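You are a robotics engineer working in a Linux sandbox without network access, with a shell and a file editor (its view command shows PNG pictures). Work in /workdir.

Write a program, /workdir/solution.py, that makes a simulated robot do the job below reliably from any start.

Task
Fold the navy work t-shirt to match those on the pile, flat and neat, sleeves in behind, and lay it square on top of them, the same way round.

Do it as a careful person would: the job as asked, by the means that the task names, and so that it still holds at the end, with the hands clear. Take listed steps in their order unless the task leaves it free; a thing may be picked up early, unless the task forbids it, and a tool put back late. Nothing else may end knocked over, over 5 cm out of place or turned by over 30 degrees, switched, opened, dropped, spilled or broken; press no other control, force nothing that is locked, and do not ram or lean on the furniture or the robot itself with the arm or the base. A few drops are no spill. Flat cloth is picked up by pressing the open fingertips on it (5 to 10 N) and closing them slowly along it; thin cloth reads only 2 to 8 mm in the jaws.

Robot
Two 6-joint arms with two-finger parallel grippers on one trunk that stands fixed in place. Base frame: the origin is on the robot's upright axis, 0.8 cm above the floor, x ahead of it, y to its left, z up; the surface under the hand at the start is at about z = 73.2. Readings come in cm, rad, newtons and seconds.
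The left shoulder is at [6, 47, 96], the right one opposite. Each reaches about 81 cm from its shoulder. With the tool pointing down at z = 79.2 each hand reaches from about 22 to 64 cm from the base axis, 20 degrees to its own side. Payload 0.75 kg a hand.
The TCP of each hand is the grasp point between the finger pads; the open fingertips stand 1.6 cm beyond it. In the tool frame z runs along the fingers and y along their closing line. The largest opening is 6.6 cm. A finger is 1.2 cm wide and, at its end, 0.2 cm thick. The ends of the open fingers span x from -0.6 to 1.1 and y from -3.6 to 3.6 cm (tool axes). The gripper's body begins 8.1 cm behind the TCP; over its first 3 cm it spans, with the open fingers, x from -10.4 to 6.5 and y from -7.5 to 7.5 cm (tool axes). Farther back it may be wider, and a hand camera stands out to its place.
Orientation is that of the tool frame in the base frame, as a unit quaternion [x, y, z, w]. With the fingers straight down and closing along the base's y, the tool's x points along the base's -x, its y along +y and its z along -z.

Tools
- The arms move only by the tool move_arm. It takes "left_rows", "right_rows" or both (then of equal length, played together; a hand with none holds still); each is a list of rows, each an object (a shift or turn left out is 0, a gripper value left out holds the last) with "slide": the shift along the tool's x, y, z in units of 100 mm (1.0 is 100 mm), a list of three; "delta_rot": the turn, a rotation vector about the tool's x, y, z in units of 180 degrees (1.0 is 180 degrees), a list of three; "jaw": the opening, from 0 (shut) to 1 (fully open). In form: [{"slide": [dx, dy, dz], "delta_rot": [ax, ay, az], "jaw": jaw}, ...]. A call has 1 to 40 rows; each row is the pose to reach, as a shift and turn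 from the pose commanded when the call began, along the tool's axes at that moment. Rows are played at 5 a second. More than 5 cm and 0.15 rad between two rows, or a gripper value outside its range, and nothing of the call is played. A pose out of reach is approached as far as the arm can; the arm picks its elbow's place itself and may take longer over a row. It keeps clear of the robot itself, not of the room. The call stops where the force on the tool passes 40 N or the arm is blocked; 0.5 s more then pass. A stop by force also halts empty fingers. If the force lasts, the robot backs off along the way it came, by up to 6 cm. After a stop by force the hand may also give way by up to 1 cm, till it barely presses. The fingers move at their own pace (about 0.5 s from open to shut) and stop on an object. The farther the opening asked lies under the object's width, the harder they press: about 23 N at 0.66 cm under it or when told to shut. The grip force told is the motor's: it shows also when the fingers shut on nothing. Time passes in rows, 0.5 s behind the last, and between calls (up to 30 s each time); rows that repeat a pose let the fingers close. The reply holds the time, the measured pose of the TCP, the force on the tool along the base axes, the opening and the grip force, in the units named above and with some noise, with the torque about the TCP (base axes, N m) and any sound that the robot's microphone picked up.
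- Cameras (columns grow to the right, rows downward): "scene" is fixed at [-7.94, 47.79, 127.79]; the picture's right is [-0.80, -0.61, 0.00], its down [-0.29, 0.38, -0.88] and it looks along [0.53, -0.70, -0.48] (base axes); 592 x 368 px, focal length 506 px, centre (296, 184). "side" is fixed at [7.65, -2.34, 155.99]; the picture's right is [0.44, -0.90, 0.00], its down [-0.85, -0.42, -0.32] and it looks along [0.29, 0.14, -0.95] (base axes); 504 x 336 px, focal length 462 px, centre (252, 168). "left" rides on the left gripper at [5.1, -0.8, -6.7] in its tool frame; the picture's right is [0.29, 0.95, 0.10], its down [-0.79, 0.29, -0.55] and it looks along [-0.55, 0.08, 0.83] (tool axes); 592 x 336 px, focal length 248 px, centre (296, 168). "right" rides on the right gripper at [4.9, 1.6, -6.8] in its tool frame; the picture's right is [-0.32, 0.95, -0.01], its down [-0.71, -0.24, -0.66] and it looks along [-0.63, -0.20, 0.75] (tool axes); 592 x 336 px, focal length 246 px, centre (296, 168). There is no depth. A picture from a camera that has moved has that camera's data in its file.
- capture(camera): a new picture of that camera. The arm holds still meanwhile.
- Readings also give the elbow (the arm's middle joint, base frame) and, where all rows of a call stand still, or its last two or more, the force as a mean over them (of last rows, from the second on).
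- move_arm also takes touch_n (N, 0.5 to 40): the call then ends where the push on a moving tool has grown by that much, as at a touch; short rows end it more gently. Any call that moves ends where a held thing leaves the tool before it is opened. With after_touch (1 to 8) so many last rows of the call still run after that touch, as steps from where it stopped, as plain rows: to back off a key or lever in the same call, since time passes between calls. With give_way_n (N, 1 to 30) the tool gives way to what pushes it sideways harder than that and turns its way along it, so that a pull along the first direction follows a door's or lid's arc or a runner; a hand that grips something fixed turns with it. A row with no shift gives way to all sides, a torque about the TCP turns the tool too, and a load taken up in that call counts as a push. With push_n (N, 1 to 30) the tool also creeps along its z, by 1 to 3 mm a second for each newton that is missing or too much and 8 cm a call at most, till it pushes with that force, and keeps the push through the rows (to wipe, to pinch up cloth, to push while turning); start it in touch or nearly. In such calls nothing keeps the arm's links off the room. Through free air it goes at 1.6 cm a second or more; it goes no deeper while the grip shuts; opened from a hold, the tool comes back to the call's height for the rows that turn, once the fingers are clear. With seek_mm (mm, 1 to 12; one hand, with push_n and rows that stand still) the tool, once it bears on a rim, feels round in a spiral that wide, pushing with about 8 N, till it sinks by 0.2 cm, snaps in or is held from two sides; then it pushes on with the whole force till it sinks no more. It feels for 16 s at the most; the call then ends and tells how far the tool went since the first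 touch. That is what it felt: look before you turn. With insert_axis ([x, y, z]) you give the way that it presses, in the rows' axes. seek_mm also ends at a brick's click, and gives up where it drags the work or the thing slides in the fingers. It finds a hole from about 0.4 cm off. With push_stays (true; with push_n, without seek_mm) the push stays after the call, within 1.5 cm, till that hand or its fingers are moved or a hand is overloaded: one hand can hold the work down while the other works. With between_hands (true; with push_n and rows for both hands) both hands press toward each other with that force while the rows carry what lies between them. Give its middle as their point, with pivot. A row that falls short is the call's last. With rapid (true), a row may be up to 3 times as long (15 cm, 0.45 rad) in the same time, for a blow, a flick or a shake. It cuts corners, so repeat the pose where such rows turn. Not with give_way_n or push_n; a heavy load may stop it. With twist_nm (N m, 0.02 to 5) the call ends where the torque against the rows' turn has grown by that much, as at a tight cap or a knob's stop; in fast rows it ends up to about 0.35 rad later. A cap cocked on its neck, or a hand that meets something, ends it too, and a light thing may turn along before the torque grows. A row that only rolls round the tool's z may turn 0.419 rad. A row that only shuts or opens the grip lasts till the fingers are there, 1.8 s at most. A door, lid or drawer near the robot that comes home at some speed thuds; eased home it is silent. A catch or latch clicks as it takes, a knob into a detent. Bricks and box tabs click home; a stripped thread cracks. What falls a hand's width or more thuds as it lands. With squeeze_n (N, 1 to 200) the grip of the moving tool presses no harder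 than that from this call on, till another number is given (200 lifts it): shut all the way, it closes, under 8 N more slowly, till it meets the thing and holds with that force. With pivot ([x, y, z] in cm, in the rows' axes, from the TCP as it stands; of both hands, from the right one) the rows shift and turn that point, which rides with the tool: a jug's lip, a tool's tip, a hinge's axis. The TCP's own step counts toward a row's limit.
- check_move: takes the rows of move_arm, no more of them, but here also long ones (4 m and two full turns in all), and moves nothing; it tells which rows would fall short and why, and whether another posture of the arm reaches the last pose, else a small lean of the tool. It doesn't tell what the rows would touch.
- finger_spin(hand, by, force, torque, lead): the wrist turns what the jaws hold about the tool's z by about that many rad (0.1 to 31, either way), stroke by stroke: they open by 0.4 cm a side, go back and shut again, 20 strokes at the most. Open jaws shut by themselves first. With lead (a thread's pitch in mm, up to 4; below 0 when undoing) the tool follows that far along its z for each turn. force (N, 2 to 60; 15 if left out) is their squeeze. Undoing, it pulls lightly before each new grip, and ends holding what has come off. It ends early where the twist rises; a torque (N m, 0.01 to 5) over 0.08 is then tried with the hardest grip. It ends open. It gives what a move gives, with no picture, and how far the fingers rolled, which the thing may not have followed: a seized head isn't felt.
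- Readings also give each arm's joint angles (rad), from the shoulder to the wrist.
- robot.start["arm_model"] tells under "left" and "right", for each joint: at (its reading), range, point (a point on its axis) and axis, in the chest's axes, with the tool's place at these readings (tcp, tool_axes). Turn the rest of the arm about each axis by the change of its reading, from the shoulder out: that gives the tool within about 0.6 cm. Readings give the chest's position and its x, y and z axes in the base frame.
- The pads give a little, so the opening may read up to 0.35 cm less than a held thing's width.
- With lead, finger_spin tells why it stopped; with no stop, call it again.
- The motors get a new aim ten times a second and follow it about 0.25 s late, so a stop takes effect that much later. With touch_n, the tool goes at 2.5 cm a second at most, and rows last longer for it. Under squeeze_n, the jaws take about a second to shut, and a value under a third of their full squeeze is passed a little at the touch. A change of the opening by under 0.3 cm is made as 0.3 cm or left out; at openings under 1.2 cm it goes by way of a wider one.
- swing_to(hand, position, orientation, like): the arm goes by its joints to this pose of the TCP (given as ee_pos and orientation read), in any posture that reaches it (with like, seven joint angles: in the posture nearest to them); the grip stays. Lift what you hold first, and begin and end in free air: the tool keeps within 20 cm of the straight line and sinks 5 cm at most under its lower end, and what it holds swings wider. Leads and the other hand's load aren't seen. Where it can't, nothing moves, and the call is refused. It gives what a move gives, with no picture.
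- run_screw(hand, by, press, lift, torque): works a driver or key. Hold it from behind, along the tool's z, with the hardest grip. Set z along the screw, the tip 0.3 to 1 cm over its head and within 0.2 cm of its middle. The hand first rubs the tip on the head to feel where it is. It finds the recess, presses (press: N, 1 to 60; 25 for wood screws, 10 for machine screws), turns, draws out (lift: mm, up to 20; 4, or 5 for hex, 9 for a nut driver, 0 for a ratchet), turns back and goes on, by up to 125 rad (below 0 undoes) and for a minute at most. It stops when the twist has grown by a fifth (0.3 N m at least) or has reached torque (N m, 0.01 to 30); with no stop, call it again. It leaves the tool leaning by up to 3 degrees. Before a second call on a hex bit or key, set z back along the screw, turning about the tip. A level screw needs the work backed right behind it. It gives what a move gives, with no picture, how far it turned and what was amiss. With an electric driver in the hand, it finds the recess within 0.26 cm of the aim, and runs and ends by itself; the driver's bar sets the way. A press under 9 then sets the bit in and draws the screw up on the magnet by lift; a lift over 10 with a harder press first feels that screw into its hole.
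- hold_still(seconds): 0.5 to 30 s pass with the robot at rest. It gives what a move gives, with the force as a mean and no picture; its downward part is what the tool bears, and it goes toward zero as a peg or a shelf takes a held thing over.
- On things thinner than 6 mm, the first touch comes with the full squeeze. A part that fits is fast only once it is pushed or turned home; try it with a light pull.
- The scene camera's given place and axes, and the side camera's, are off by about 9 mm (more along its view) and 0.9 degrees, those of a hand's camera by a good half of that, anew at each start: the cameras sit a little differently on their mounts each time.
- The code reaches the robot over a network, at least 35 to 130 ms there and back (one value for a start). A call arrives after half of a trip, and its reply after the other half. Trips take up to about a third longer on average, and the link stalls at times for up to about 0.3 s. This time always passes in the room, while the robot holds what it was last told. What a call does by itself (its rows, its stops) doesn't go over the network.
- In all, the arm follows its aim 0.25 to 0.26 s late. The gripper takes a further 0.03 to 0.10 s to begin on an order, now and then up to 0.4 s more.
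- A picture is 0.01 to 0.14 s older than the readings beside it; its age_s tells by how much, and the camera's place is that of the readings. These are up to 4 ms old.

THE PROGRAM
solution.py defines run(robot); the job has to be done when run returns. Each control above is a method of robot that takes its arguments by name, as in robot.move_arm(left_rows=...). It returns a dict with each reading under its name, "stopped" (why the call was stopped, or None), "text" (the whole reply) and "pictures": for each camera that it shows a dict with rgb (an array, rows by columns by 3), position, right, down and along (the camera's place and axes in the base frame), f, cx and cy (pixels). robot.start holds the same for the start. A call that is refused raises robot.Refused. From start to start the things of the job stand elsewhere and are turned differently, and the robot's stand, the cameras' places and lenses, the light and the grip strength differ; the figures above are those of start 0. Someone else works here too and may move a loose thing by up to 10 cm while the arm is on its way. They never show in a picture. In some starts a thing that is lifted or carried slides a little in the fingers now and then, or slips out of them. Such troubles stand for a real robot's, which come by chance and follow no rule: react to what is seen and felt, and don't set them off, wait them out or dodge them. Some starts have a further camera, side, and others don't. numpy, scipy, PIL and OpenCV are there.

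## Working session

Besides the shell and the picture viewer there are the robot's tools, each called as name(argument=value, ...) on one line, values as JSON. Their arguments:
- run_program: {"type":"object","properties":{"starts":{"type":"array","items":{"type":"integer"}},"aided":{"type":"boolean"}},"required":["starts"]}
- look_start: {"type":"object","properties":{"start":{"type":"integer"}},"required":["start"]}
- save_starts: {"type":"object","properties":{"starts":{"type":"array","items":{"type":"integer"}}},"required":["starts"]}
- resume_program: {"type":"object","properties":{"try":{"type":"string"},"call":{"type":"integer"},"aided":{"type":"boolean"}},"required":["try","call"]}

Start 0 reads:
time_s: 0.0
left_ee_pos: [31.59, 16.12, 108.0]
left_orientation: [0.001, 1.0, 0.008, -0.006]
left_force: [-1.4, 0.2, -0.8]
left_ft_torque: [0.01, 0.06, 0.01]
left_gripper_width: 6.6
left_grip_force: 0.0
left_joint angles: [0.88, 0.161, 0.0, 1.299, 0.0, 1.703, 0.876]
left_elbow: [12.79, 38.8, 124.7]
right_ee_pos: [26.69, -11.14, 107.71]
right_orientation: [-0.003, 1.0, -0.009, -0.006]
right_force: [0.5, -0.1, -0.4]
right_ft_torque: [-0.01, 0.02, 0.01]
right_gripper_width: 6.6
right_grip_force: 0.1
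right_joint angles: [1.047, 0.209, 0.0, 1.241, 0.003, 1.714, 1.042]
right_elbow: [11.99, -36.59, 124.09]
chest position: [-0.02, -0.0, 95.99]
chest axes: [[1.0, 0.0, 0.0], [0.0, 1.0, 0.0], [0.0, 0.0, 1.0]]
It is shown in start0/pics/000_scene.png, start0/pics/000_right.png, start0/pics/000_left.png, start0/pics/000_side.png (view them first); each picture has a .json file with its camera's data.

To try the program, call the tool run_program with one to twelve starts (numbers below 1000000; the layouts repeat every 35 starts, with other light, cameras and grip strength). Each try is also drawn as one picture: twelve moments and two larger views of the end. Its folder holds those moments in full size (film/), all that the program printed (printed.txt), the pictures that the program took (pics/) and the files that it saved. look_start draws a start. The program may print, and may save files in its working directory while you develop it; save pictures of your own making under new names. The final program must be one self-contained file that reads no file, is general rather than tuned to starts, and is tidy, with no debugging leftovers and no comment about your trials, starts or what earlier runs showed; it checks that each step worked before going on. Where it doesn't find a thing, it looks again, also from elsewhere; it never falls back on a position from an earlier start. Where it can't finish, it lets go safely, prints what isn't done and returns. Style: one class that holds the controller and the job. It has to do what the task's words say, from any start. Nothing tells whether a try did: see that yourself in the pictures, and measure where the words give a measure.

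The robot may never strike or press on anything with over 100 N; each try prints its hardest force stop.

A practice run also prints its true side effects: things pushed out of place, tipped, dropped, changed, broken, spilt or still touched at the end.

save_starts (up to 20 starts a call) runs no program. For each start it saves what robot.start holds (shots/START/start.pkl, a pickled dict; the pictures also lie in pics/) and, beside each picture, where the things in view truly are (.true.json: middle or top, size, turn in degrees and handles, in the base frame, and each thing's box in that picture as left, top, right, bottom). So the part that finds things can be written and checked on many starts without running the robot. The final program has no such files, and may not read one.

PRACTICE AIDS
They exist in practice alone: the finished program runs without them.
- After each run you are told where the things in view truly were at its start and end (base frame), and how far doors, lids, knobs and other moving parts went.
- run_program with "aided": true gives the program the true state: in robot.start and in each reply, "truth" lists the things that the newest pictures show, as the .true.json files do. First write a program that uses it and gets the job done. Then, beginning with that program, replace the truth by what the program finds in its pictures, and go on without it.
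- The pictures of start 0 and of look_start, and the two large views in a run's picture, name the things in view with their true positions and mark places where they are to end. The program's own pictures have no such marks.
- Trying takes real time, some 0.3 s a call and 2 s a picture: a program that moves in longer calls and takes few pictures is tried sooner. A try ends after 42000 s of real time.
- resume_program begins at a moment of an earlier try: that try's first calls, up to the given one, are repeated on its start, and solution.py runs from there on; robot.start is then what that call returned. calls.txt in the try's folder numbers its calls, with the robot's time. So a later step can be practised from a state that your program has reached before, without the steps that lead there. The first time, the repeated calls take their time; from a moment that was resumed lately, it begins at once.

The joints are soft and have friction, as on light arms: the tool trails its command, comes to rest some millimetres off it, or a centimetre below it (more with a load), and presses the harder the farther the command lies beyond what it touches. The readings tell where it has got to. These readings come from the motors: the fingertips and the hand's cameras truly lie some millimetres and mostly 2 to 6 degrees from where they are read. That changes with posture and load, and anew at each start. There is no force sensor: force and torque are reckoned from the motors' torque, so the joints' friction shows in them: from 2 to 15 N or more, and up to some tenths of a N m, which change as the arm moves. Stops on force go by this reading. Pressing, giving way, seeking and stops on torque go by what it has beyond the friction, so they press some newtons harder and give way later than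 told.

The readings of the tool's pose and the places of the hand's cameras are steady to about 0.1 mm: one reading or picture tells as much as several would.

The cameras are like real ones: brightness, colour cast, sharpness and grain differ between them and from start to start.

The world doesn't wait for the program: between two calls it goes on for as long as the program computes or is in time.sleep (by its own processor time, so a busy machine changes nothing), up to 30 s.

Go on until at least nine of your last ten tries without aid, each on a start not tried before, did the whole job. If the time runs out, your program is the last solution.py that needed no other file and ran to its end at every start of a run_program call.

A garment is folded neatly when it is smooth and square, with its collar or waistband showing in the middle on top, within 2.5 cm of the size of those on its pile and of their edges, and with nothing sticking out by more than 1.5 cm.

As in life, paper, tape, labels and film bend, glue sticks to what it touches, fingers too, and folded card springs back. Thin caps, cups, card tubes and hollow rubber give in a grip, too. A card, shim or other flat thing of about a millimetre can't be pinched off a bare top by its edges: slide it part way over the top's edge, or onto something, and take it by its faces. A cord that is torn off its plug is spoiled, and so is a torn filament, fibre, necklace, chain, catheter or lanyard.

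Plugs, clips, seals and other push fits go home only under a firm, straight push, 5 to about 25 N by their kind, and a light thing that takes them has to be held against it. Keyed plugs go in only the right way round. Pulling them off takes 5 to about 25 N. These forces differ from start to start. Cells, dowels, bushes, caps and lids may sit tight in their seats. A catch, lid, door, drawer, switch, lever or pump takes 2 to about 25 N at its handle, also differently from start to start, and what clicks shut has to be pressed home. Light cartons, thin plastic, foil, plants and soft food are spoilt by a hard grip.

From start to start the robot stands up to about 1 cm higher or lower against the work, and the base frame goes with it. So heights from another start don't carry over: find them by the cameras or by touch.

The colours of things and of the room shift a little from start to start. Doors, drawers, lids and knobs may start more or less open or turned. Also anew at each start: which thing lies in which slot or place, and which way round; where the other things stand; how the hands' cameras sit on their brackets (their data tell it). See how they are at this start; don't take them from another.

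```bash
cd /workdir; ls -laR . | head -50; cat start0/pics/*.json; nproc; free -g; python3 -V
```

```text
.:
total 16
drwxr-xr-x  4 agent agent 4096 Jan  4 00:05 .
drwxr-xr-x 22 root  root  4096 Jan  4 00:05 ..
drwxr-xr-x  2 agent agent 4096 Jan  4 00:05 pics
drwxr-xr-x  3 agent agent 4096 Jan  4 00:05 start0

./pics:
total 8
drwxr-xr-x 2 agent agent 4096 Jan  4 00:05 .
drwxr-xr-x 4 agent agent 4096 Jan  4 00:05 ..

./start0:
total 12
drwxr-xr-x 3 agent agent 4096 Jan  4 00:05 .
drwxr-xr-x 4 agent agent 4096 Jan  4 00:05 ..
drwxr-xr-x 2 agent agent 4096 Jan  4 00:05 pics

./start0/pics:
total 952
drwxr-xr-x 2 agent agent   4096 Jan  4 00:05 .
drwxr-xr-x 3 agent agent   4096 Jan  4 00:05 ..
-rw-r--r-- 1 agent agent    197 Jan  1  1970 000_left.json
-rw-r--r-- 1 agent agent 239093 Jan  1  1970 000_left.png
-rw-r--r-- 1 agent agent    194 Jan  1  1970 000_right.json
-rw-r--r-- 1 agent agent 212896 Jan  1  1970 000_right.png
-rw-r--r-- 1 agent agent    197 Jan  1  1970 000_scene.json
-rw-r--r-- 1 agent agent 279578 Jan  1  1970 000_scene.png
-rw-r--r-- 1 agent agent    191 Jan  1  1970 000_side.json
-rw-r--r-- 1 agent agent 211286 Jan  1  1970 000_side.png
{"position": [26.56, 15.27, 114.78], "right": [-0.2843, 0.9557, -0.0764], "down": [0.7942, 0.2794, 0.5396], "along": [0.5371, 0.0926, -0.8384], "f": 247.7, "cx": 296.0, "cy": 168.0, "age_s": 0.017}{"position": [21.91, -9.46, 114.38], "right": [0.312, 0.95, -0.0135], "down": [0.721, -0.2275, 0.6546], "along": [0.6188, -0.2141, -0.7559], "f": 246.5, "cx": 296.0, "cy": 168.0, "age_s": 0.015}{"position": [-7.94, 47.79, 127.79], "right": [-0.7958, -0.6055, 0.0], "down": [-0.2927, 0.3847, -0.8754], "along": [0.5301, -0.6966, -0.4834], "f": 505.5, "cx": 296.0, "cy": 184.0, "age_s": 0.069}{"position": [7.65, -2.34, 155.99], "right":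 [0.4421, -0.897, 0.0], "down": [-0.85, -0.419, -0.3194], "along": [0.2865, 0.1412, -0.9476], "f": 461.6, "cx": 252.0, "cy": 168.0, "age_s": 0.095}2
               total        used        free      shared  buff/cache   available
Mem:               3           0           3           0           0           3
Swap:              0           0           0
Python 3.13.15
```

View /workdir/start0/pics/000_scene.png

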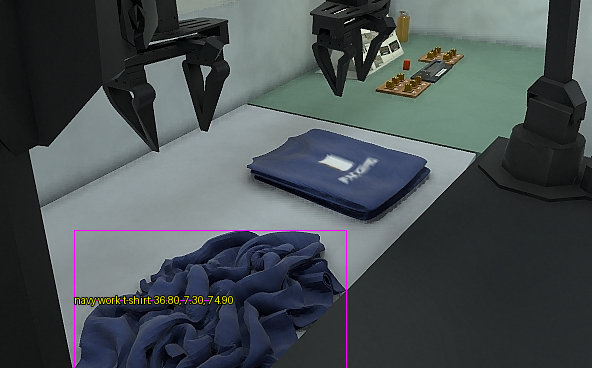

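View /workdir/start0/pics/000_side.png

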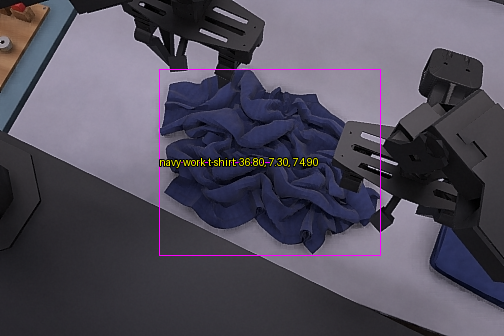

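View /workdir/start0/pics/000_left.png

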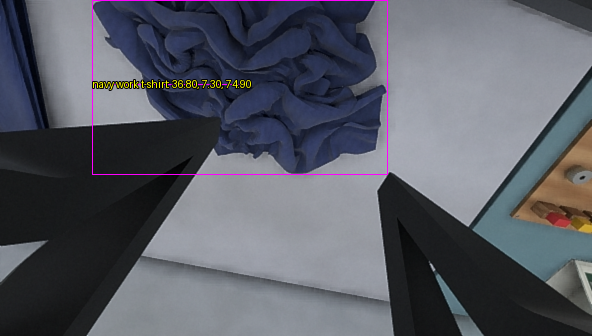

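View /workdir/start0/pics/000_right.png

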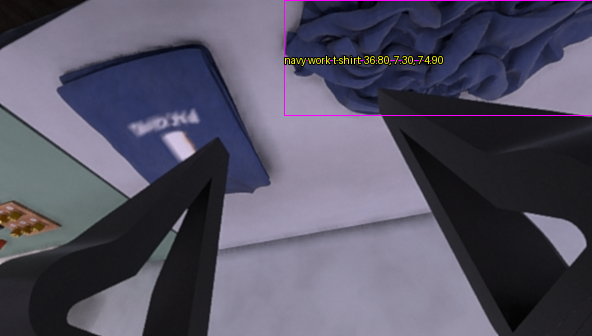

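save_starts(starts=[0,1,2,3,4,5,6,7,8,9,10,11,12,13,14,15,16,17,18,19])

```text
shots/0: start.pkl, pics/000_scene.true.json, pics/000_right.true.json, pics/000_left.true.json, pics/000_side.true.json
shots/1: start.pkl, pics/000_scene.true.json, pics/000_right.true.json, pics/000_left.true.json, pics/000_side.true.json
shots/2: start.pkl, pics/000_scene.true.json, pics/000_right.true.json, pics/000_left.true.json, pics/000_side.true.json
shots/3: start.pkl, pics/000_scene.true.json, pics/000_right.true.json, pics/000_left.true.json, pics/000_side.true.json
shots/4: start.pkl, pics/000_scene.true.json, pics/000_right.true.json, pics/000_left.true.json, pics/000_side.true.json
shots/5: start.pkl, pics/000_scene.true.json, pics/000_right.true.json, pics/000_left.true.json, pics/000_side.true.json
shots/6: start.pkl, pics/000_scene.true.json, pics/000_right.true.json, pics/000_left.true.json, pics/000_side.true.json
shots/7: start.pkl, pics/000_scene.true.json, pics/000_right.true.json, pics/000_left.true.json, pics/000_side.true.json
shots/8: start.pkl, pics/000_scene.true.json, pics/000_right.true.json, pics/000_left.true.json, pics/000_side.true.json
shots/9: start.pkl, pics/000_scene.true.json, pics/000_right.true.json, pics/000_left.true.json, pics/000_side.true.json
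shots/10: start.pkl, pics/000_scene.true.json, pics/000_right.true.json, pics/000_left.true.json, pics/000_side.true.json
shots/11: start.pkl, pics/000_scene.true.json, pics/000_right.true.json, pics/000_left.true.json, pics/000_side.true.json
shots/12: start.pkl, pics/000_scene.true.json, pics/000_right.true.json, pics/000_left.true.json, pics/000_side.true.json
shots/13: start.pkl, pics/000_scene.true.json, pics/000_right.true.json, pics/000_left.true.json, pics/000_side.true.json
shots/14: start.pkl, pics/000_scene.true.json, pics/000_right.true.json, pics/000_left.true.json, pics/000_side.true.json
shots/15: start.pkl, pics/000_scene.true.json, pics/000_right.true.json, pics/000_left.true.json, pics/000_side.true.json
shots/16: start.pkl, pics/000_scene.true.json, pics/000_right.true.json, pics/000_left.true.json, pics/000_side.true.json
shots/17: start.pkl, pics/000_scene.true.json, pics/000_right.true.json, pics/000_left.true.json, pics/000_side.true.json
shots/18: start.pkl, pics/000_scene.true.json, pics/000_right.true.json, pics/000_left.true.json, pics/000_side.true.json
shots/19: start.pkl, pics/000_scene.true.json, pics/000_right.true.json, pics/000_left.true.json, pics/000_side.true.json
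```

```bash
cd /workdir; pip list 2>/dev/null; which gcc g++ cc clang
```

```text
which: no gcc in (/usr/local/sbin:/usr/local/bin:/usr/sbin:/usr/bin:/sbin:/bin)
which: no g++ in (/usr/local/sbin:/usr/local/bin:/usr/sbin:/usr/bin:/sbin:/bin)
which: no cc in (/usr/local/sbin:/usr/local/bin:/usr/sbin:/usr/bin:/sbin:/bin)
which: no clang in (/usr/local/sbin:/usr/local/bin:/usr/sbin:/usr/bin:/sbin:/bin)
```

```bash
cd /workdir; ls shots/0 shots/0/pics; for i in 0 1 2 3; do cat shots/$i/pics/*scene.true.json; echo; done; python3 -c "
import pickle
d=pickle.load(open('shots/0/start.pkl','rb'))
for k,v in d.items():
    if k=='pictures':
        for c,p in v.items(): print(c,{a:(b if a!='rgb' else b.shape) for a,b in p.items()})
    else: print(k,repr(v))
"; python3 -c "
import pkgutil,sys
print(sorted(m.name for m in pkgutil.iter_modules() if m.name not in sys.stdlib_module_names))
import cv2,scipy,numpy; print(cv2.__version__,scipy.__version__,numpy.__version__)"; lscpu | head -40
```

```text
shots/0:
pics
start.pkl

shots/0/pics:
000_left.json
000_left.png
000_left.true.json
000_right.json
000_right.png
000_right.true.json
000_scene.json
000_scene.png
000_scene.true.json
000_side.json
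000_side.png
000_side.true.json
{"time_s": 0.0, "things": [{"name": "navy work t-shirt", "centre": [36.8, 7.3, 74.9], "corners": [[48.5, -5.1, 74.4], [42.6, 32.6, 73.3], [22.0, 22.5, 73.6], [32.1, -13.6, 74.0]], "top_z": 79.9, "own_corners": [[23.5, -7.2, 73.3], [22.0, 22.5, 73.6], [44.1, 30.5, 73.6], [38.9, -11.6, 75.6]], "lies_open": 0.32, "neck": [50.0, 10.8, 74.0], "box": [74, 230, 346, 368]}]}
{"time_s": 0.0, "things": [{"name": "navy work t-shirt", "centre": [46.6, 5.2, 75.3], "corners": [[56.0, -9.1, 74.7], [56.7, 29.1, 73.7], [34.7, 22.6, 74.0], [38.4, -14.7, 74.4]], "top_z": 80.3, "own_corners": [[31.0, -6.8, 73.7], [34.7, 22.6, 74.0], [57.9, 26.7, 74.0], [45.4, -13.8, 76.0]], "lies_open": 0.32, "neck": [60.3, 6.3, 74.4], "box": [157, 214, 447, 368]}]}
{"time_s": 0.0, "things": [{"name": "navy work t-shirt", "centre": [32.5, 6.1, 76.3], "corners": [[42.6, -7.7, 75.8], [41.3, 30.5, 74.8], [19.6, 22.9, 75.0], [25.3, -14.1, 75.4]], "top_z": 81.4, "own_corners": [[17.5, -6.7, 74.8], [19.6, 22.9, 75.0], [42.6, 28.2, 75.0], [32.2, -13.0, 77.0]], "lies_open": 0.32, "neck": [46.0, 7.9, 75.4], "box": [197, 231, 522, 368]}, {"name": "folded work t-shirt", "centre": [44.6, -46.4, 77.5], "size": [28.6, 37.2, 2.0], "yaw": -89.0, "tilt": 0, "foot_top_z": [76.6, 78.5]}, {"name": "folded work t-shirt", "centre": [45.2, -47.4, 75.5], "size": [28.6, 37.2, 2.0], "yaw": -91.0, "tilt": 0, "foot_top_z": [74.2, 76.8]}]}
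{"time_s": 0.0, "things": [{"name": "navy work t-shirt", "centre": [35.2, 6.4, 75.3], "corners": [[47.6, -5.4, 74.8], [39.6, 31.9, 73.7], [19.6, 20.6, 74.0], [31.7, -14.8, 74.4]], "top_z": 80.4, "own_corners": [[22.8, -8.9, 73.7], [19.6, 20.6, 74.0], [41.2, 29.9, 74.0], [38.4, -12.5, 76.0]], "lies_open": 0.32, "neck": [48.3, 10.5, 74.4], "box": [210, 188, 427, 368]}, {"name": "folded work t-shirt", "centre": [49.1, -37.3, 76.5], "size": [28.6, 37.2, 2.0], "yaw": -84.0, "tilt": 0, "foot_top_z": [75.5, 77.5], "box": [563, 322, 592, 343]}, {"name": "folded work t-shirt", "centre": [49.8, -37.9, 74.5], "size": [28.6, 37.2, 2.0], "yaw": -86.0, "tilt": 0, "foot_top_z": [73.2, 75.7]}]}
stopped None
text 'time_s: 0.0\nleft_ee_pos: [31.59, 16.12, 108.0]\nleft_orientation: [0.001, 1.0, 0.008, -0.006]\nleft_force: [-1.4, 0.2, -0.8]\nleft_ft_torque: [0.01, 0.06, 0.01]\nleft_gripper_width: 6.6\nleft_grip_force: 0.0\nleft_joint angles: [0.88, 0.161, 0.0, 1.299, 0.0, 1.703, 0.876]\nleft_elbow: [12.79, 38.8, 124.7]\nright_ee_pos: [26.69, -11.14, 107.71]\nright_orientation: [-0.003, 1.0, -0.009, -0.006]\nright_force: [0.5, -0.1, -0.4]\nright_ft_torque: [-0.01, 0.02, 0.01]\nright_gripper_width: 6.6\nright_grip_force: 0.1\nright_joint angles: [1.047, 0.209, 0.0, 1.241, 0.003, 1.714, 1.042]\nright_elbow: [11.99, -36.59, 124.09]\nchest position: [-0.02, -0.0, 95.99]\nchest axes: [[1.0, 0.0, 0.0], [0.0, 1.0, 0.0], [0.0, 0.0, 1.0]]'
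time_s 0.0
left_ee_pos [31.59, 16.12, 108.0]
left_orientation [0.001, 1.0, 0.008, -0.006]
left_force [-1.4, 0.2, -0.8]
left_ft_torque [0.01, 0.06, 0.01]
left_gripper_width 6.6
left_grip_force 0.0
left_joint angles [0.88, 0.161, 0.0, 1.299, 0.0, 1.703, 0.876]
left_elbow [12.79, 38.8, 124.7]
right_ee_pos [26.69, -11.14, 107.71]
right_orientation [-0.003, 1.0, -0.009, -0.006]
right_force [0.5, -0.1, -0.4]
right_ft_torque [-0.01, 0.02, 0.01]
right_gripper_width 6.6
right_grip_force 0.1
right_joint angles [1.047, 0.209, 0.0, 1.241, 0.003, 1.714, 1.042]
right_elbow [11.99, -36.59, 124.09]
chest position [-0.02, -0.0, 95.99]
chest axes [[1.0, 0.0, 0.0], [0.0, 1.0, 0.0], [0.0, 0.0, 1.0]]
scene {'position': array([ -7.94,  47.79, 127.79]), 'right': array([-0.7958, -0.6055,  0.    ]), 'down': array([-0.2927,  0.3847, -0.8754]), 'along': array([ 0.5301, -0.6966, -0.4834]), 'f': 505.5, 'cx': 296.0, 'cy': 184.0, 'age_s': 0.069, 'rgb': (368, 592, 3)}
right {'position': array([ 21.91,  -9.46, 114.38]), 'right': array([ 0.312 ,  0.95  , -0.0135]), 'down': array([ 0.721 , -0.2275,  0.6546]), 'along': array([ 0.6188, -0.2141, -0.7559]), 'f': 246.5, 'cx': 296.0, 'cy': 168.0, 'age_s': 0.015, 'rgb': (336, 592, 3)}
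left {'position': array([ 26.56,  15.27, 114.78]), 'right': array([-0.2843,  0.9557, -0.0764]), 'down': array([0.7942, 0.2794, 0.5396]), 'along': array([ 0.5371,  0.0926, -0.8384]), 'f': 247.7, 'cx': 296.0, 'cy': 168.0, 'age_s': 0.017, 'rgb': (336, 592, 3)}
side {'position': array([  7.65,  -2.34, 155.99]), 'right': array([ 0.4421, -0.897 ,  0.    ]), 'down': array([-0.85  , -0.419 , -0.3194]), 'along': array([ 0.2865,  0.1412, -0.9476]), 'f': 461.6, 'cx': 252.0, 'cy': 168.0, 'age_s': 0.095, 'rgb': (336, 504, 3)}
arm_model {'left': {'at': [0.8793, 0.16127, 0.0, 1.29835, 0.00017, 1.70309, 0.87616], 'range': [[-3.05433, 3.05433], [-1.81514, 1.22173], [0.0, 0.0], [0.03491, 3.10669], [-3.05433, 3.05433], [-1.8326, 2.19911], [-3.05433, 3.05433]], 'point': [[6.0, 47.0, -4.8], [6.0, 47.0, 0.0], [6.0, 47.0, 0.0], [12.82, 38.76, 28.65], [25.5, 23.45, 30.87], [31.84, 15.79, 31.98], [31.69, 15.96, 21.51]], 'axis': [[0.0, 0.0, -1.0], [0.7703, 0.6377, 0.0], [0.0, 0.0, 0.0], [0.7703, 0.6377, 0.0], [-0.6338, 0.7655, -0.1109], [0.7703, 0.6377, -0.0002], [0.0137, -0.0161, 0.9998]], 'slides': [False, False, False, False, False, False, False], 'tcp': [31.57, 16.12, 12.01], 'tool_axes': [[-0.9999, 0.0022, 0.0129], [0.0024, 0.9999, 0.0161], [-0.0129, 0.0161, -0.9998]]}, 'right': {'at': [1.04667, 0.20944, 0.0, 1.24163, 0.00262, 1.71322, 1.04109], 'range': [[-3.05433, 3.05433], [-1.81514, 1.22173], [0.0, 0.0], [0.03491, 3.10669], [-3.05433, 3.05433], [-1.8326, 2.19911], [-3.05433, 3.05433]], 'point': [[6.0, -47.0, -4.81], [6.0, -47.0, 0.0], [6.0, -47.0, 0.0], [12.04, -36.56, 28.11], [21.97, -19.37, 30.5], [26.94, -10.77, 31.69], [26.8, -10.96, 21.22]], 'axis': [[0.0, 0.0, 1.0], [-0.8658, 0.5004, 0.0], [0.0, 0.0, 0.0], [-0.8658, 0.5004, 0.0], [0.4969, 0.8596, 0.1195], [-0.8659, 0.5002, 0.0026],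 [-0.0136, -0.0183, -0.9997]], 'slides': [False, False, False, False, False, False, False], 'tcp': [26.68, -11.14, 11.72], 'tool_axes': [[-0.9999, -0.005, 0.0129], [-0.0052, 0.9998, -0.0183], [-0.0128, -0.0183, -0.9998]]}}
['OpenGL', 'PIL', '__hello__', '__phello__', '_ctypes_test', '_sysconfigdata__linux_x86_64-linux-gnu', '_testbuffer', '_testcapi', '_testclinic', '_testclinic_limited', '_testexternalinspection', '_testimportmultiple', '_testinternalcapi', '_testlimitedcapi', '_testmultiphase', '_testsinglephase', '_xxtestfuzz', 'absl', 'cv2', 'etils', 'fsspec', 'glfw', 'importlib_resources', 'mujoco', 'numpy', 'robot_link', 'scipy', 'test', 'typing_extensions', 'xxlimited', 'xxlimited_35', 'xxsubtype', 'zipp']
4.12.0 1.16.1 2.3.5bash: lscpu: command not found
```

save_starts(starts=[20,21,22,23,24,25,26,27,28,29,30,31,32,33,34,35,36,70])

```text
shots/20: start.pkl, pics/000_scene.true.json, pics/000_right.true.json, pics/000_left.true.json, pics/000_side.true.json
shots/21: start.pkl, pics/000_scene.true.json, pics/000_right.true.json, pics/000_left.true.json, pics/000_side.true.json
shots/22: start.pkl, pics/000_scene.true.json, pics/000_right.true.json, pics/000_left.true.json, pics/000_side.true.json
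shots/23: start.pkl, pics/000_scene.true.json, pics/000_right.true.json, pics/000_left.true.json, pics/000_side.true.json
shots/24: start.pkl, pics/000_scene.true.json, pics/000_right.true.json, pics/000_left.true.json, pics/000_side.true.json
shots/25: start.pkl, pics/000_scene.true.json, pics/000_right.true.json, pics/000_left.true.json, pics/000_side.true.json
shots/26: start.pkl, pics/000_scene.true.json, pics/000_right.true.json, pics/000_left.true.json, pics/000_side.true.json
shots/27: start.pkl, pics/000_scene.true.json, pics/000_right.true.json, pics/000_left.true.json, pics/000_side.true.json
shots/28: start.pkl, pics/000_scene.true.json, pics/000_right.true.json, pics/000_left.true.json, pics/000_side.true.json
shots/29: start.pkl, pics/000_scene.true.json, pics/000_right.true.json, pics/000_left.true.json, pics/000_side.true.json
shots/30: start.pkl, pics/000_scene.true.json, pics/000_right.true.json, pics/000_left.true.json, pics/000_side.true.json
shots/31: start.pkl, pics/000_scene.true.json, pics/000_right.true.json, pics/000_left.true.json, pics/000_side.true.json
shots/32: start.pkl, pics/000_scene.true.json, pics/000_right.true.json, pics/000_left.true.json, pics/000_side.true.json
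shots/33: start.pkl, pics/000_scene.true.json, pics/000_right.true.json, pics/000_left.true.json, pics/000_side.true.json
shots/34: start.pkl, pics/000_scene.true.json, pics/000_right.true.json, pics/000_left.true.json, pics/000_side.true.json
shots/35: start.pkl, pics/000_scene.true.json, pics/000_right.true.json, pics/000_left.true.json, pics/000_side.true.json
shots/36: start.pkl, pics/000_scene.true.json, pics/000_right.true.json, pics/000_left.true.json, pics/000_side.true.json
shots/70: start.pkl, pics/000_scene.true.json, pics/000_right.true.json, pics/000_left.true.json, pics/000_side.true.json
```

View /workdir/view/a.png

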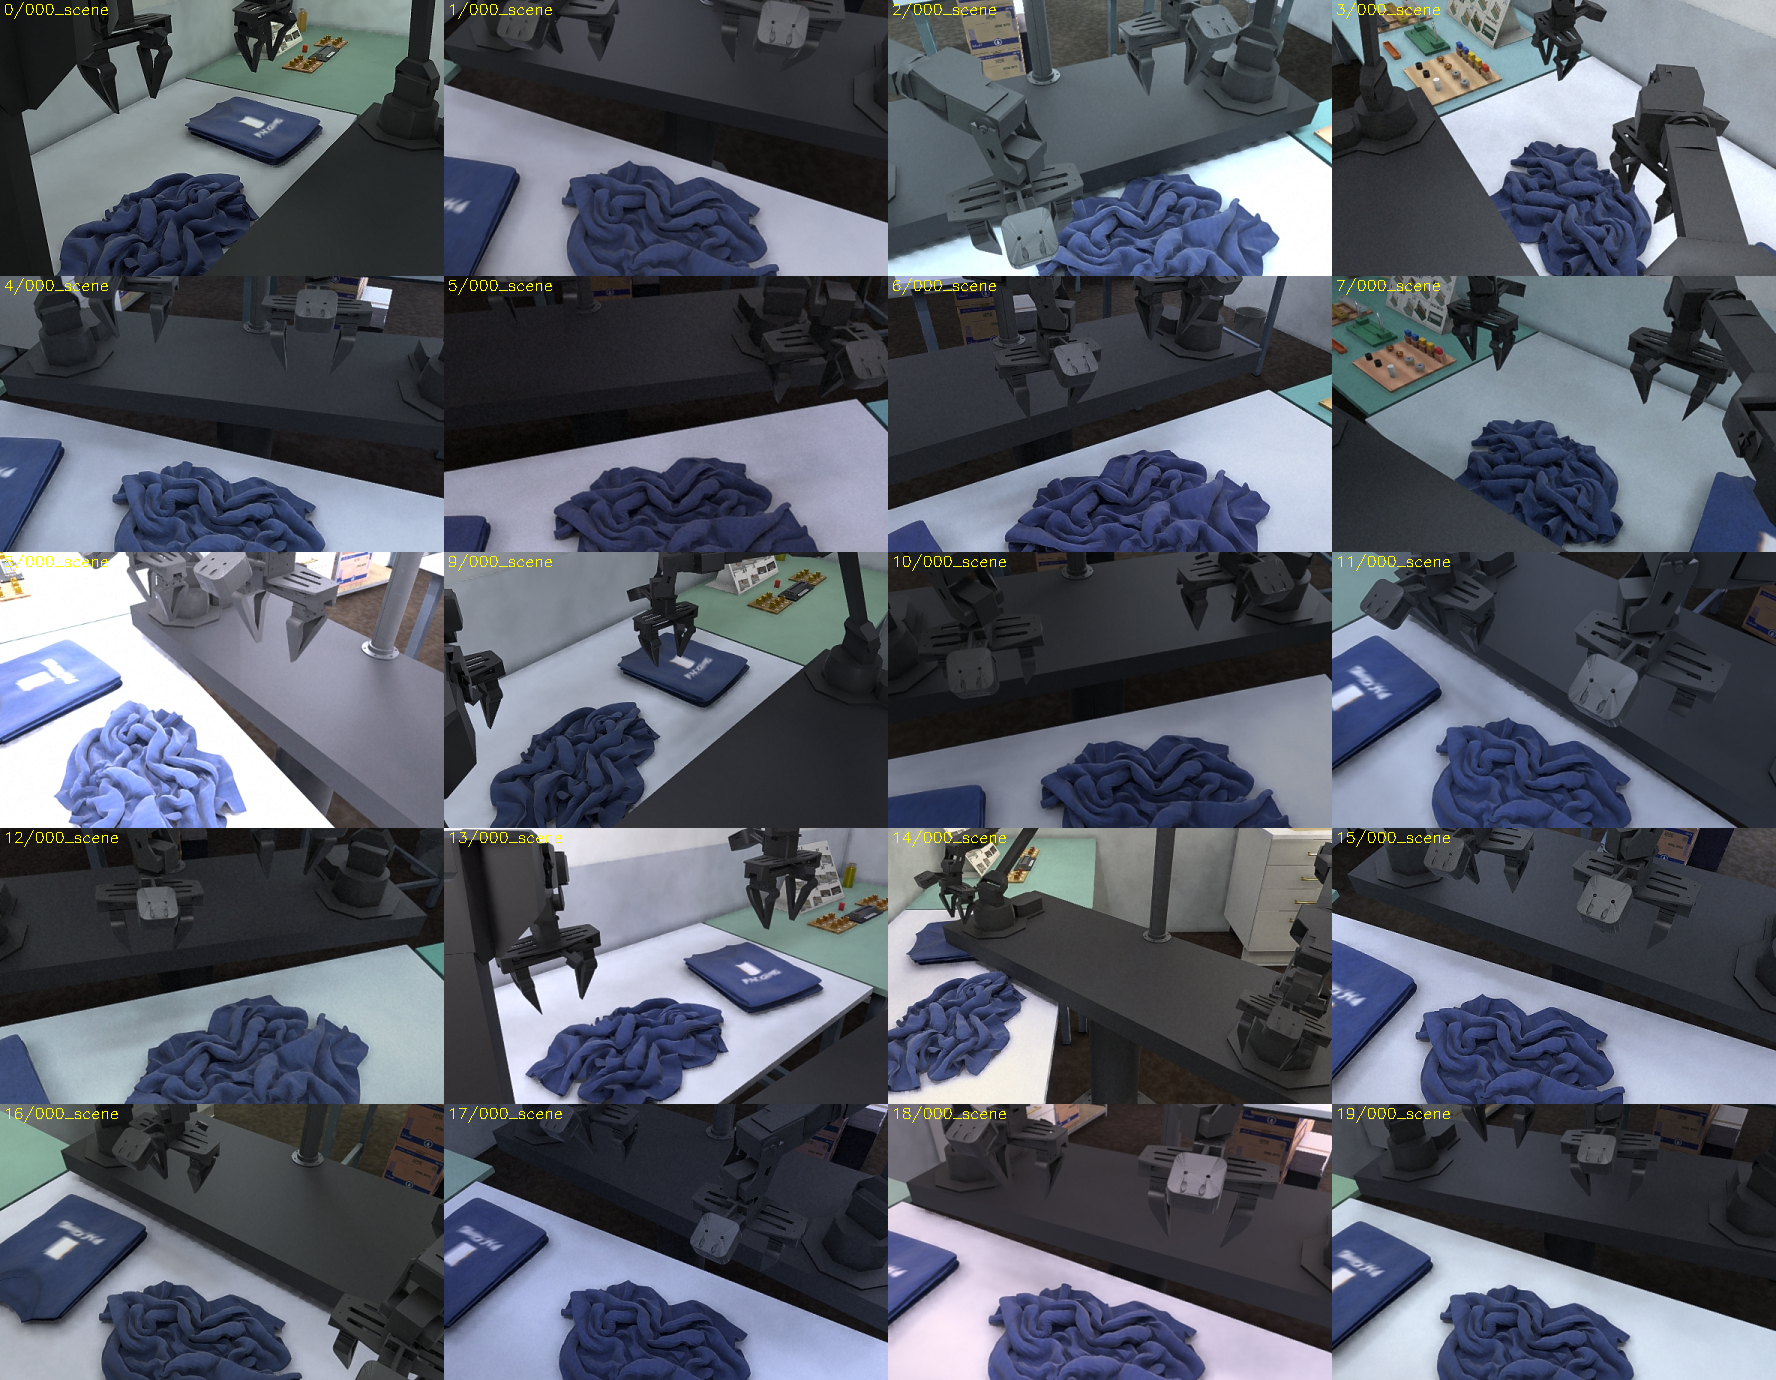

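View /workdir/view/b.png

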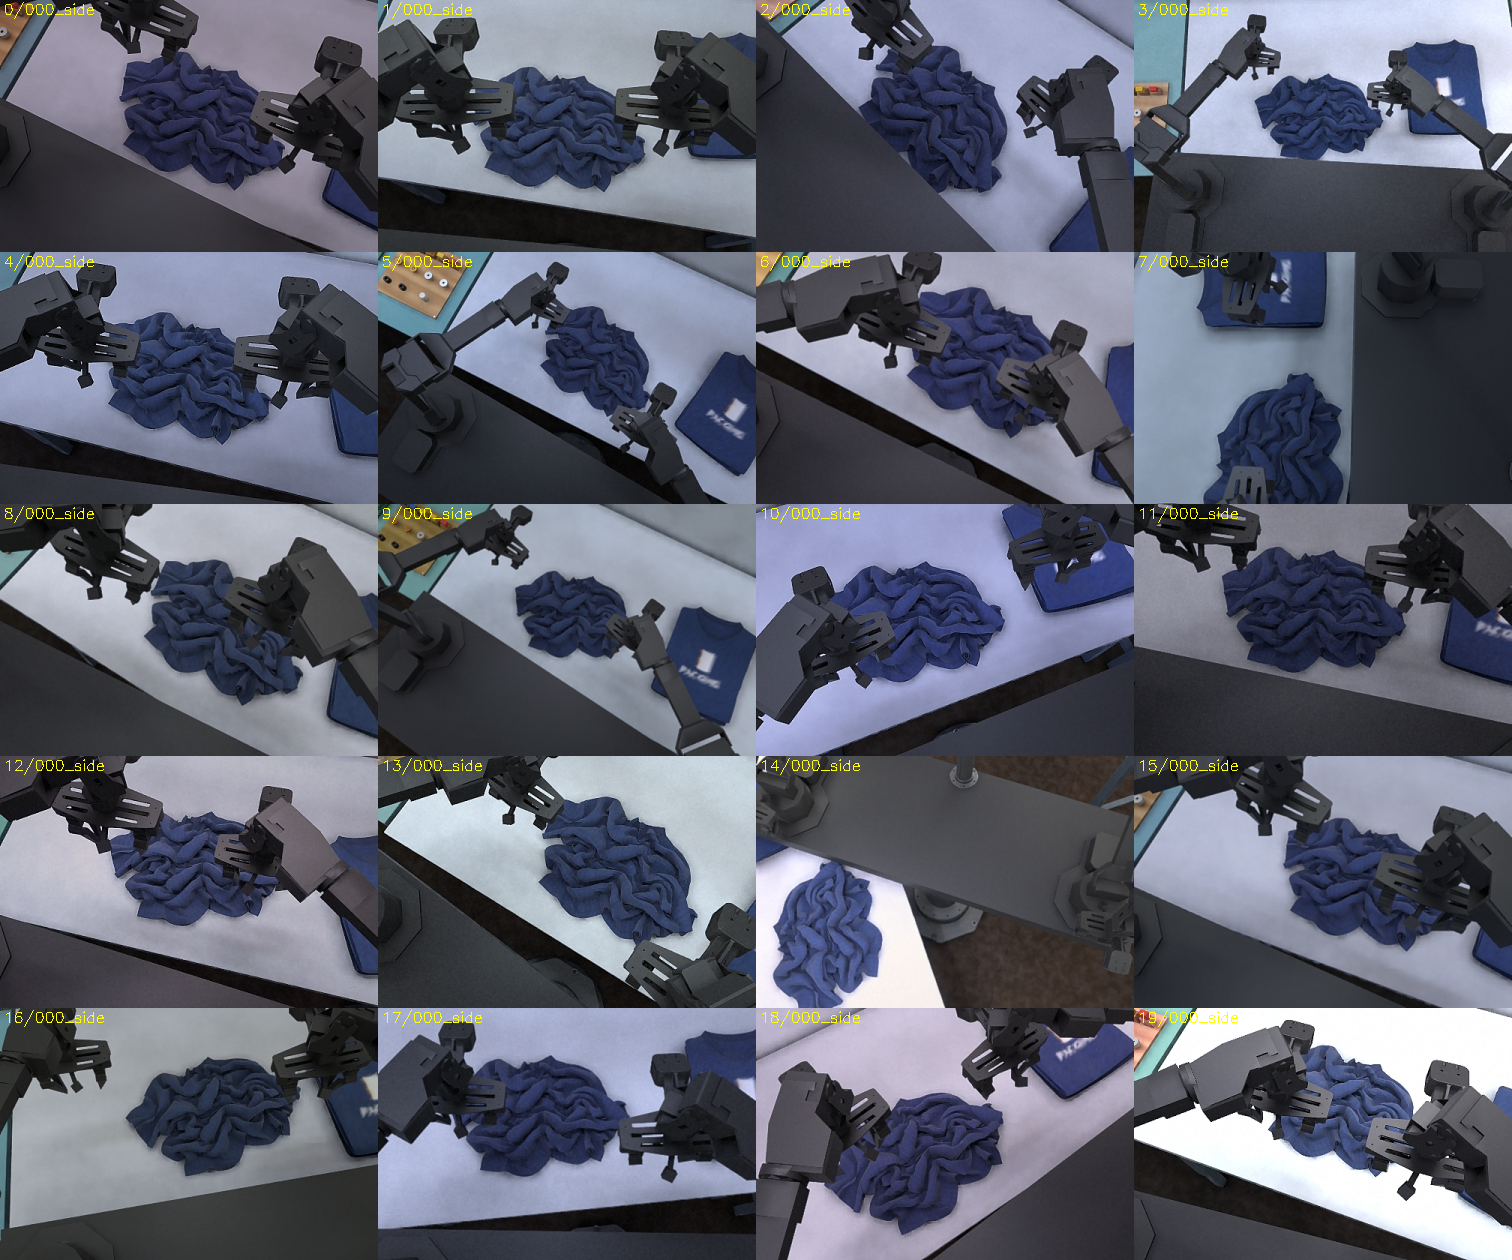

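```bash
cd /workdir; cat > tools/geo.py <<'E'
import cv2,numpy as np,json,pickle,glob
def project(p,P):
    P=np.asarray(P,float)-np.asarray(p['position'])
    z=P@np.asarray(p['along'])
    return np.stack([p['cx']+p['f']*(P@np.asarray(p['right']))/z,p['cy']+p['f']*(P@np.asarray(p['down']))/z],-1),z
def backproject(p,uv,z):
    uv=np.asarray(uv,float)
    d=np.asarray(p['along'])+((uv[...,0:1]-p['cx'])*np.asarray(p['right'])+(uv[...,1:2]-p['cy'])*np.asarray(p['down']))/p['f']
    t=(z-p['position'][2])/d[...,2:3]
    return np.asarray(p['position'])+t*d
def top(p,z,x=(-20,100),y=(-100,90),res=0.25):
    xs=np.arange(x[1],x[0],-res);ys=np.arange(y[1],y[0],-res)
    X,Y=np.meshgrid(xs,ys,indexing='ij')
    uv,d=project(p,np.stack([X,Y,np.full_like(X,z)],-1))
    uv[d<1]=-10
    return cv2.remap(p['rgb'],uv[...,0].astype('f4'),uv[...,1].astype('f4'),cv2.INTER_CUBIC)
def grid(im,x=(-20,100),y=(-100,90),res=0.25,step=10):
    im=im.copy()
    for a in range(int(np.ceil(x[0]/step))*step,int(x[1])+1,step):
        r=int((x[1]-a)/res)
        cv2.putText(im,str(a),(0,r),0,0.4,(255,255,0),1)
        for b in range(int(np.ceil(y[0]/step))*step,int(y[1])+1,step):
            c=int((y[1]-b)/res)
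            cv2.drawMarker(im,(c,r),(255,60,60),cv2.MARKER_CROSS,5,1)
    for b in range(int(np.ceil(y[0]/step))*step,int(y[1])+1,step):
        c=int((y[1]-b)/res)
        cv2.putText(im,str(b),(c,12),0,0.4,(255,255,0),1)
    return im
def load(path):
    p=json.load(open(path[:-4]+'.json'));p['rgb']=cv2.imread(path)[...,::-1].copy()
    for k in('position','right','down','along'):p[k]=np.array(p[k])
    return p
def truth(i):
    T={}
    for f in glob.glob(f'shots/{i}/pics/*.true.json'):
        for t in json.load(open(f))['things']:
            T[(t['name'],tuple(t['centre']))]=t
    return list(T.values())
E
python3 - <<'E'
import sys;sys.path.insert(0,'tools')
from geo import *
from mont import mont
ims=[];lab=[]
for i,c in [(3,'side'),(9,'side'),(5,'side'),(26,'side'),(24,'side'),(14,'side'),(9,'scene'),(7,'scene')]:
    z=[t for t in truth(i) if t['name'].startswith('navy')][0]['centre'][2]-1.7
    ims.append(grid(top(load(f'shots/{i}/pics/000_{c}.png'),z))[...,::-1]);lab.append(f'   {i}{c}')
cv2.imwrite('view/a.png',mont(ims,2,1,lab))
E
```

```text
(no output)
```

View /workdir/view/a.png

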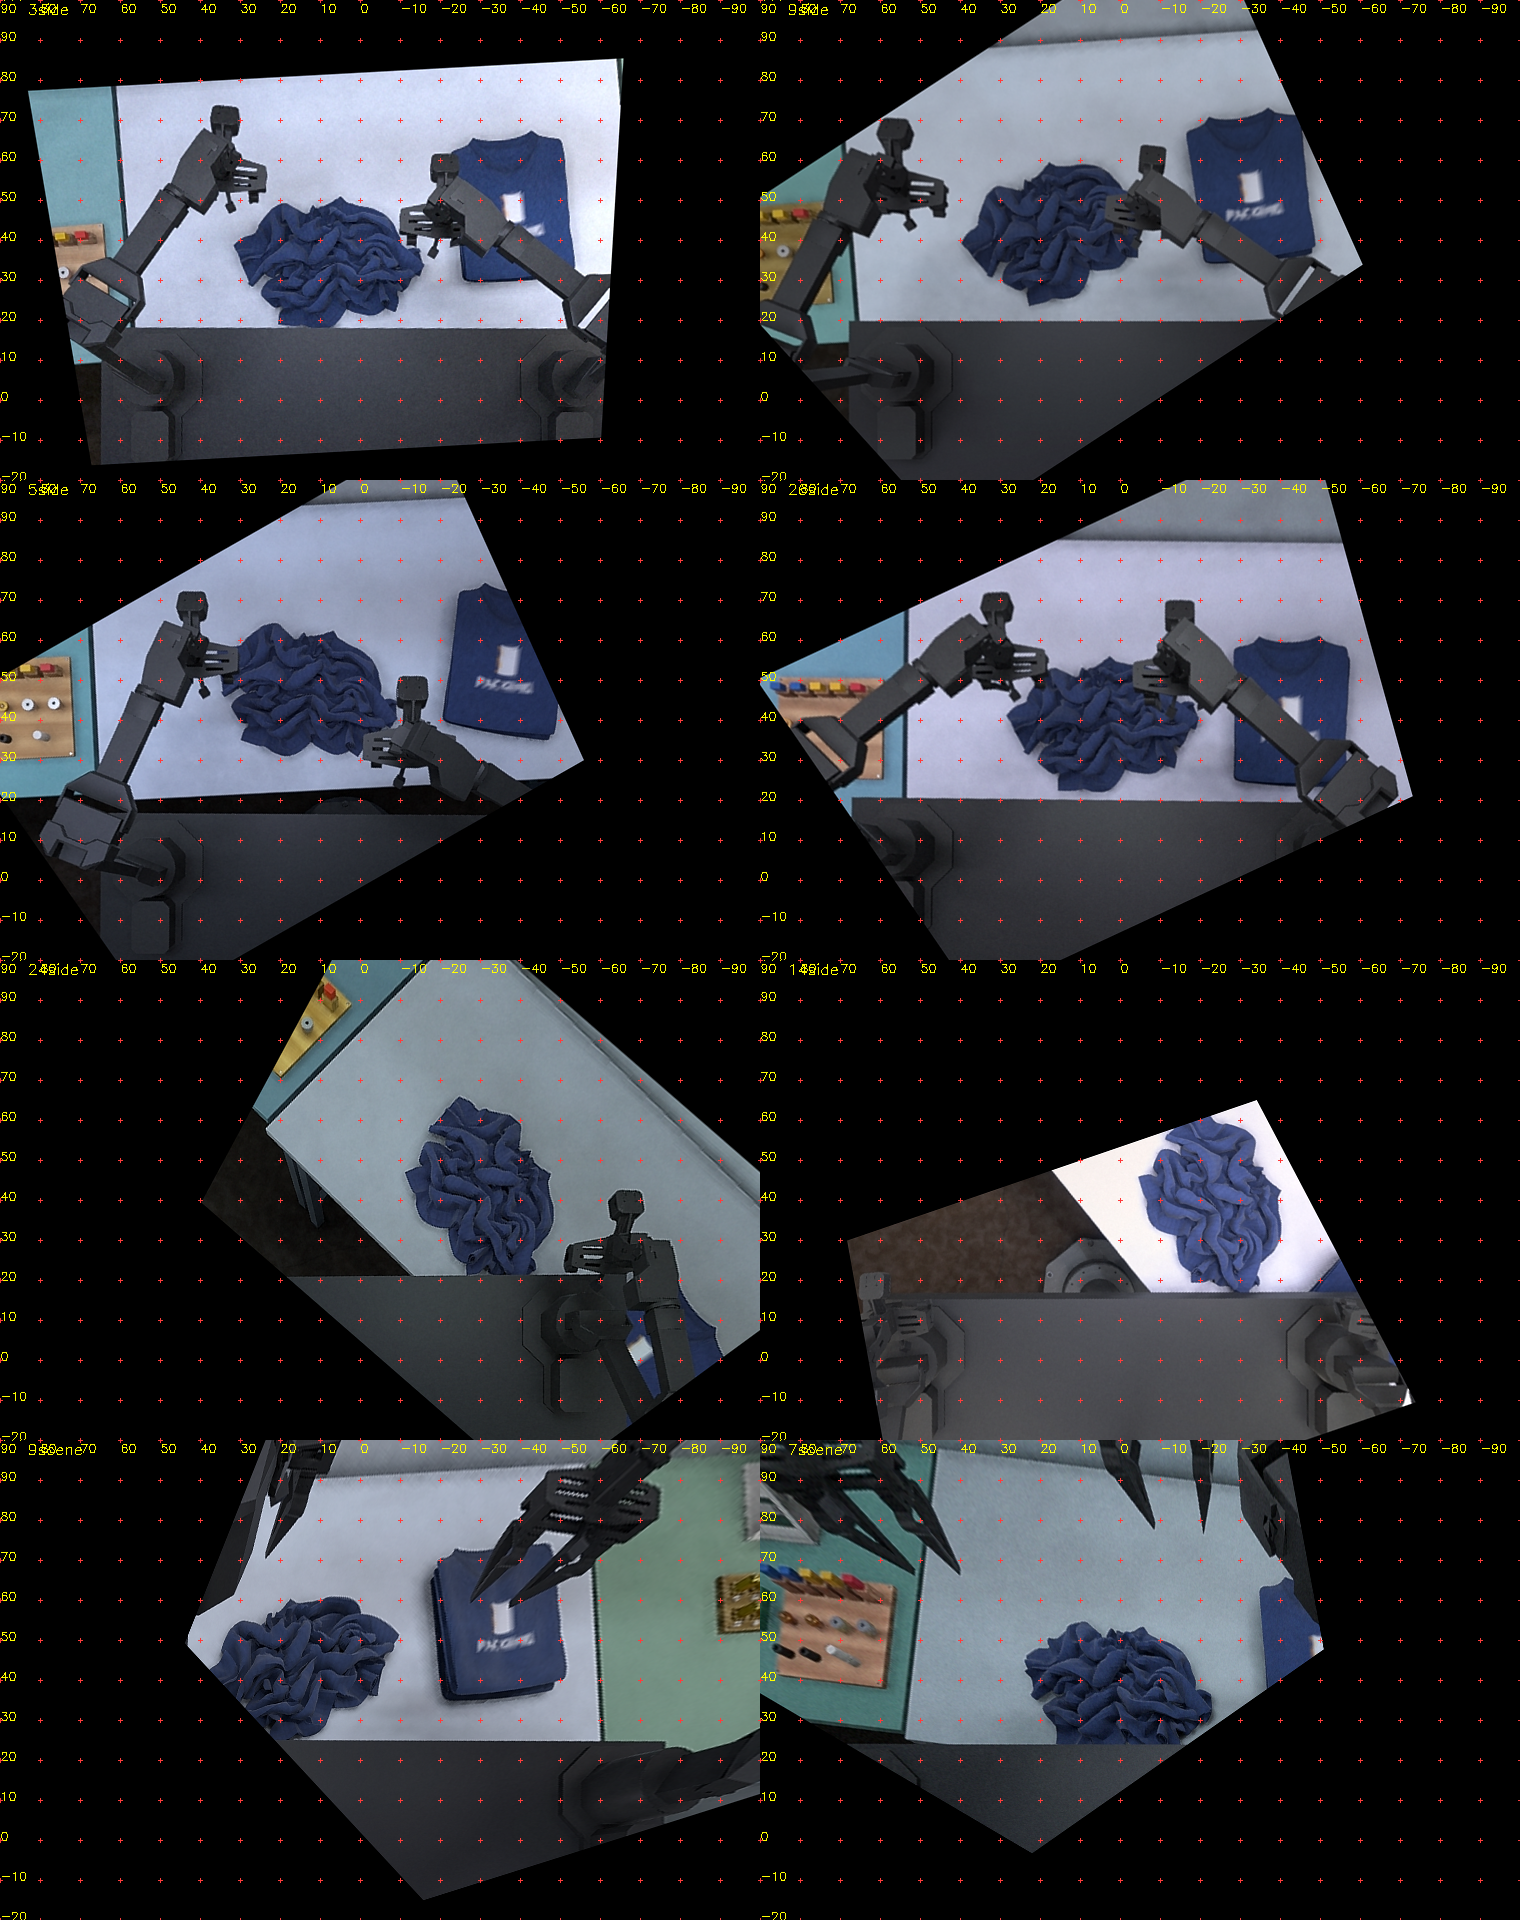

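look_start(start=24)

```text
time_s: 0.0
left_ee_pos: [18.72, 47.01, 91.3]
left_orientation: [0.005, 0.996, 0.0, 0.092]
left_force: [-0.1, -0.3, -0.1]
left_ft_torque: [0.03, -0.02, -0.01]
left_gripper_width: 6.6
left_grip_force: 0.1
left_joint angles: [0.005, -0.899, 0.0, 2.752, -0.002, 1.103, -0.005]
left_elbow: [-13.82, 47.19, 119.39]
right_ee_pos: [18.74, -46.88, 91.35]
right_orientation: [-0.006, 0.996, -0.001, 0.094]
right_force: [-0.8, -0.7, 0.3]
right_ft_torque: [-0.04, 0.02, -0.03]
right_gripper_width: 6.6
right_grip_force: 0.0
right_joint angles: [0.007, -0.902, 0.0, 2.752, -0.002, 1.103, -0.005]
right_elbow: [-13.88, -47.12, 119.3]
chest position: [0.02, 1.19, 95.99]
chest axes: [[1.0, 0.0, -0.0003], [0.0, 0.9999, -0.0131], [0.0002, 0.0131, 0.9999]]
pictures: runs/003_start24/pics/000_scene.png, runs/003_start24/pics/000_right.png, runs/003_start24/pics/000_left.png, runs/003_start24/pics/000_side.png
```

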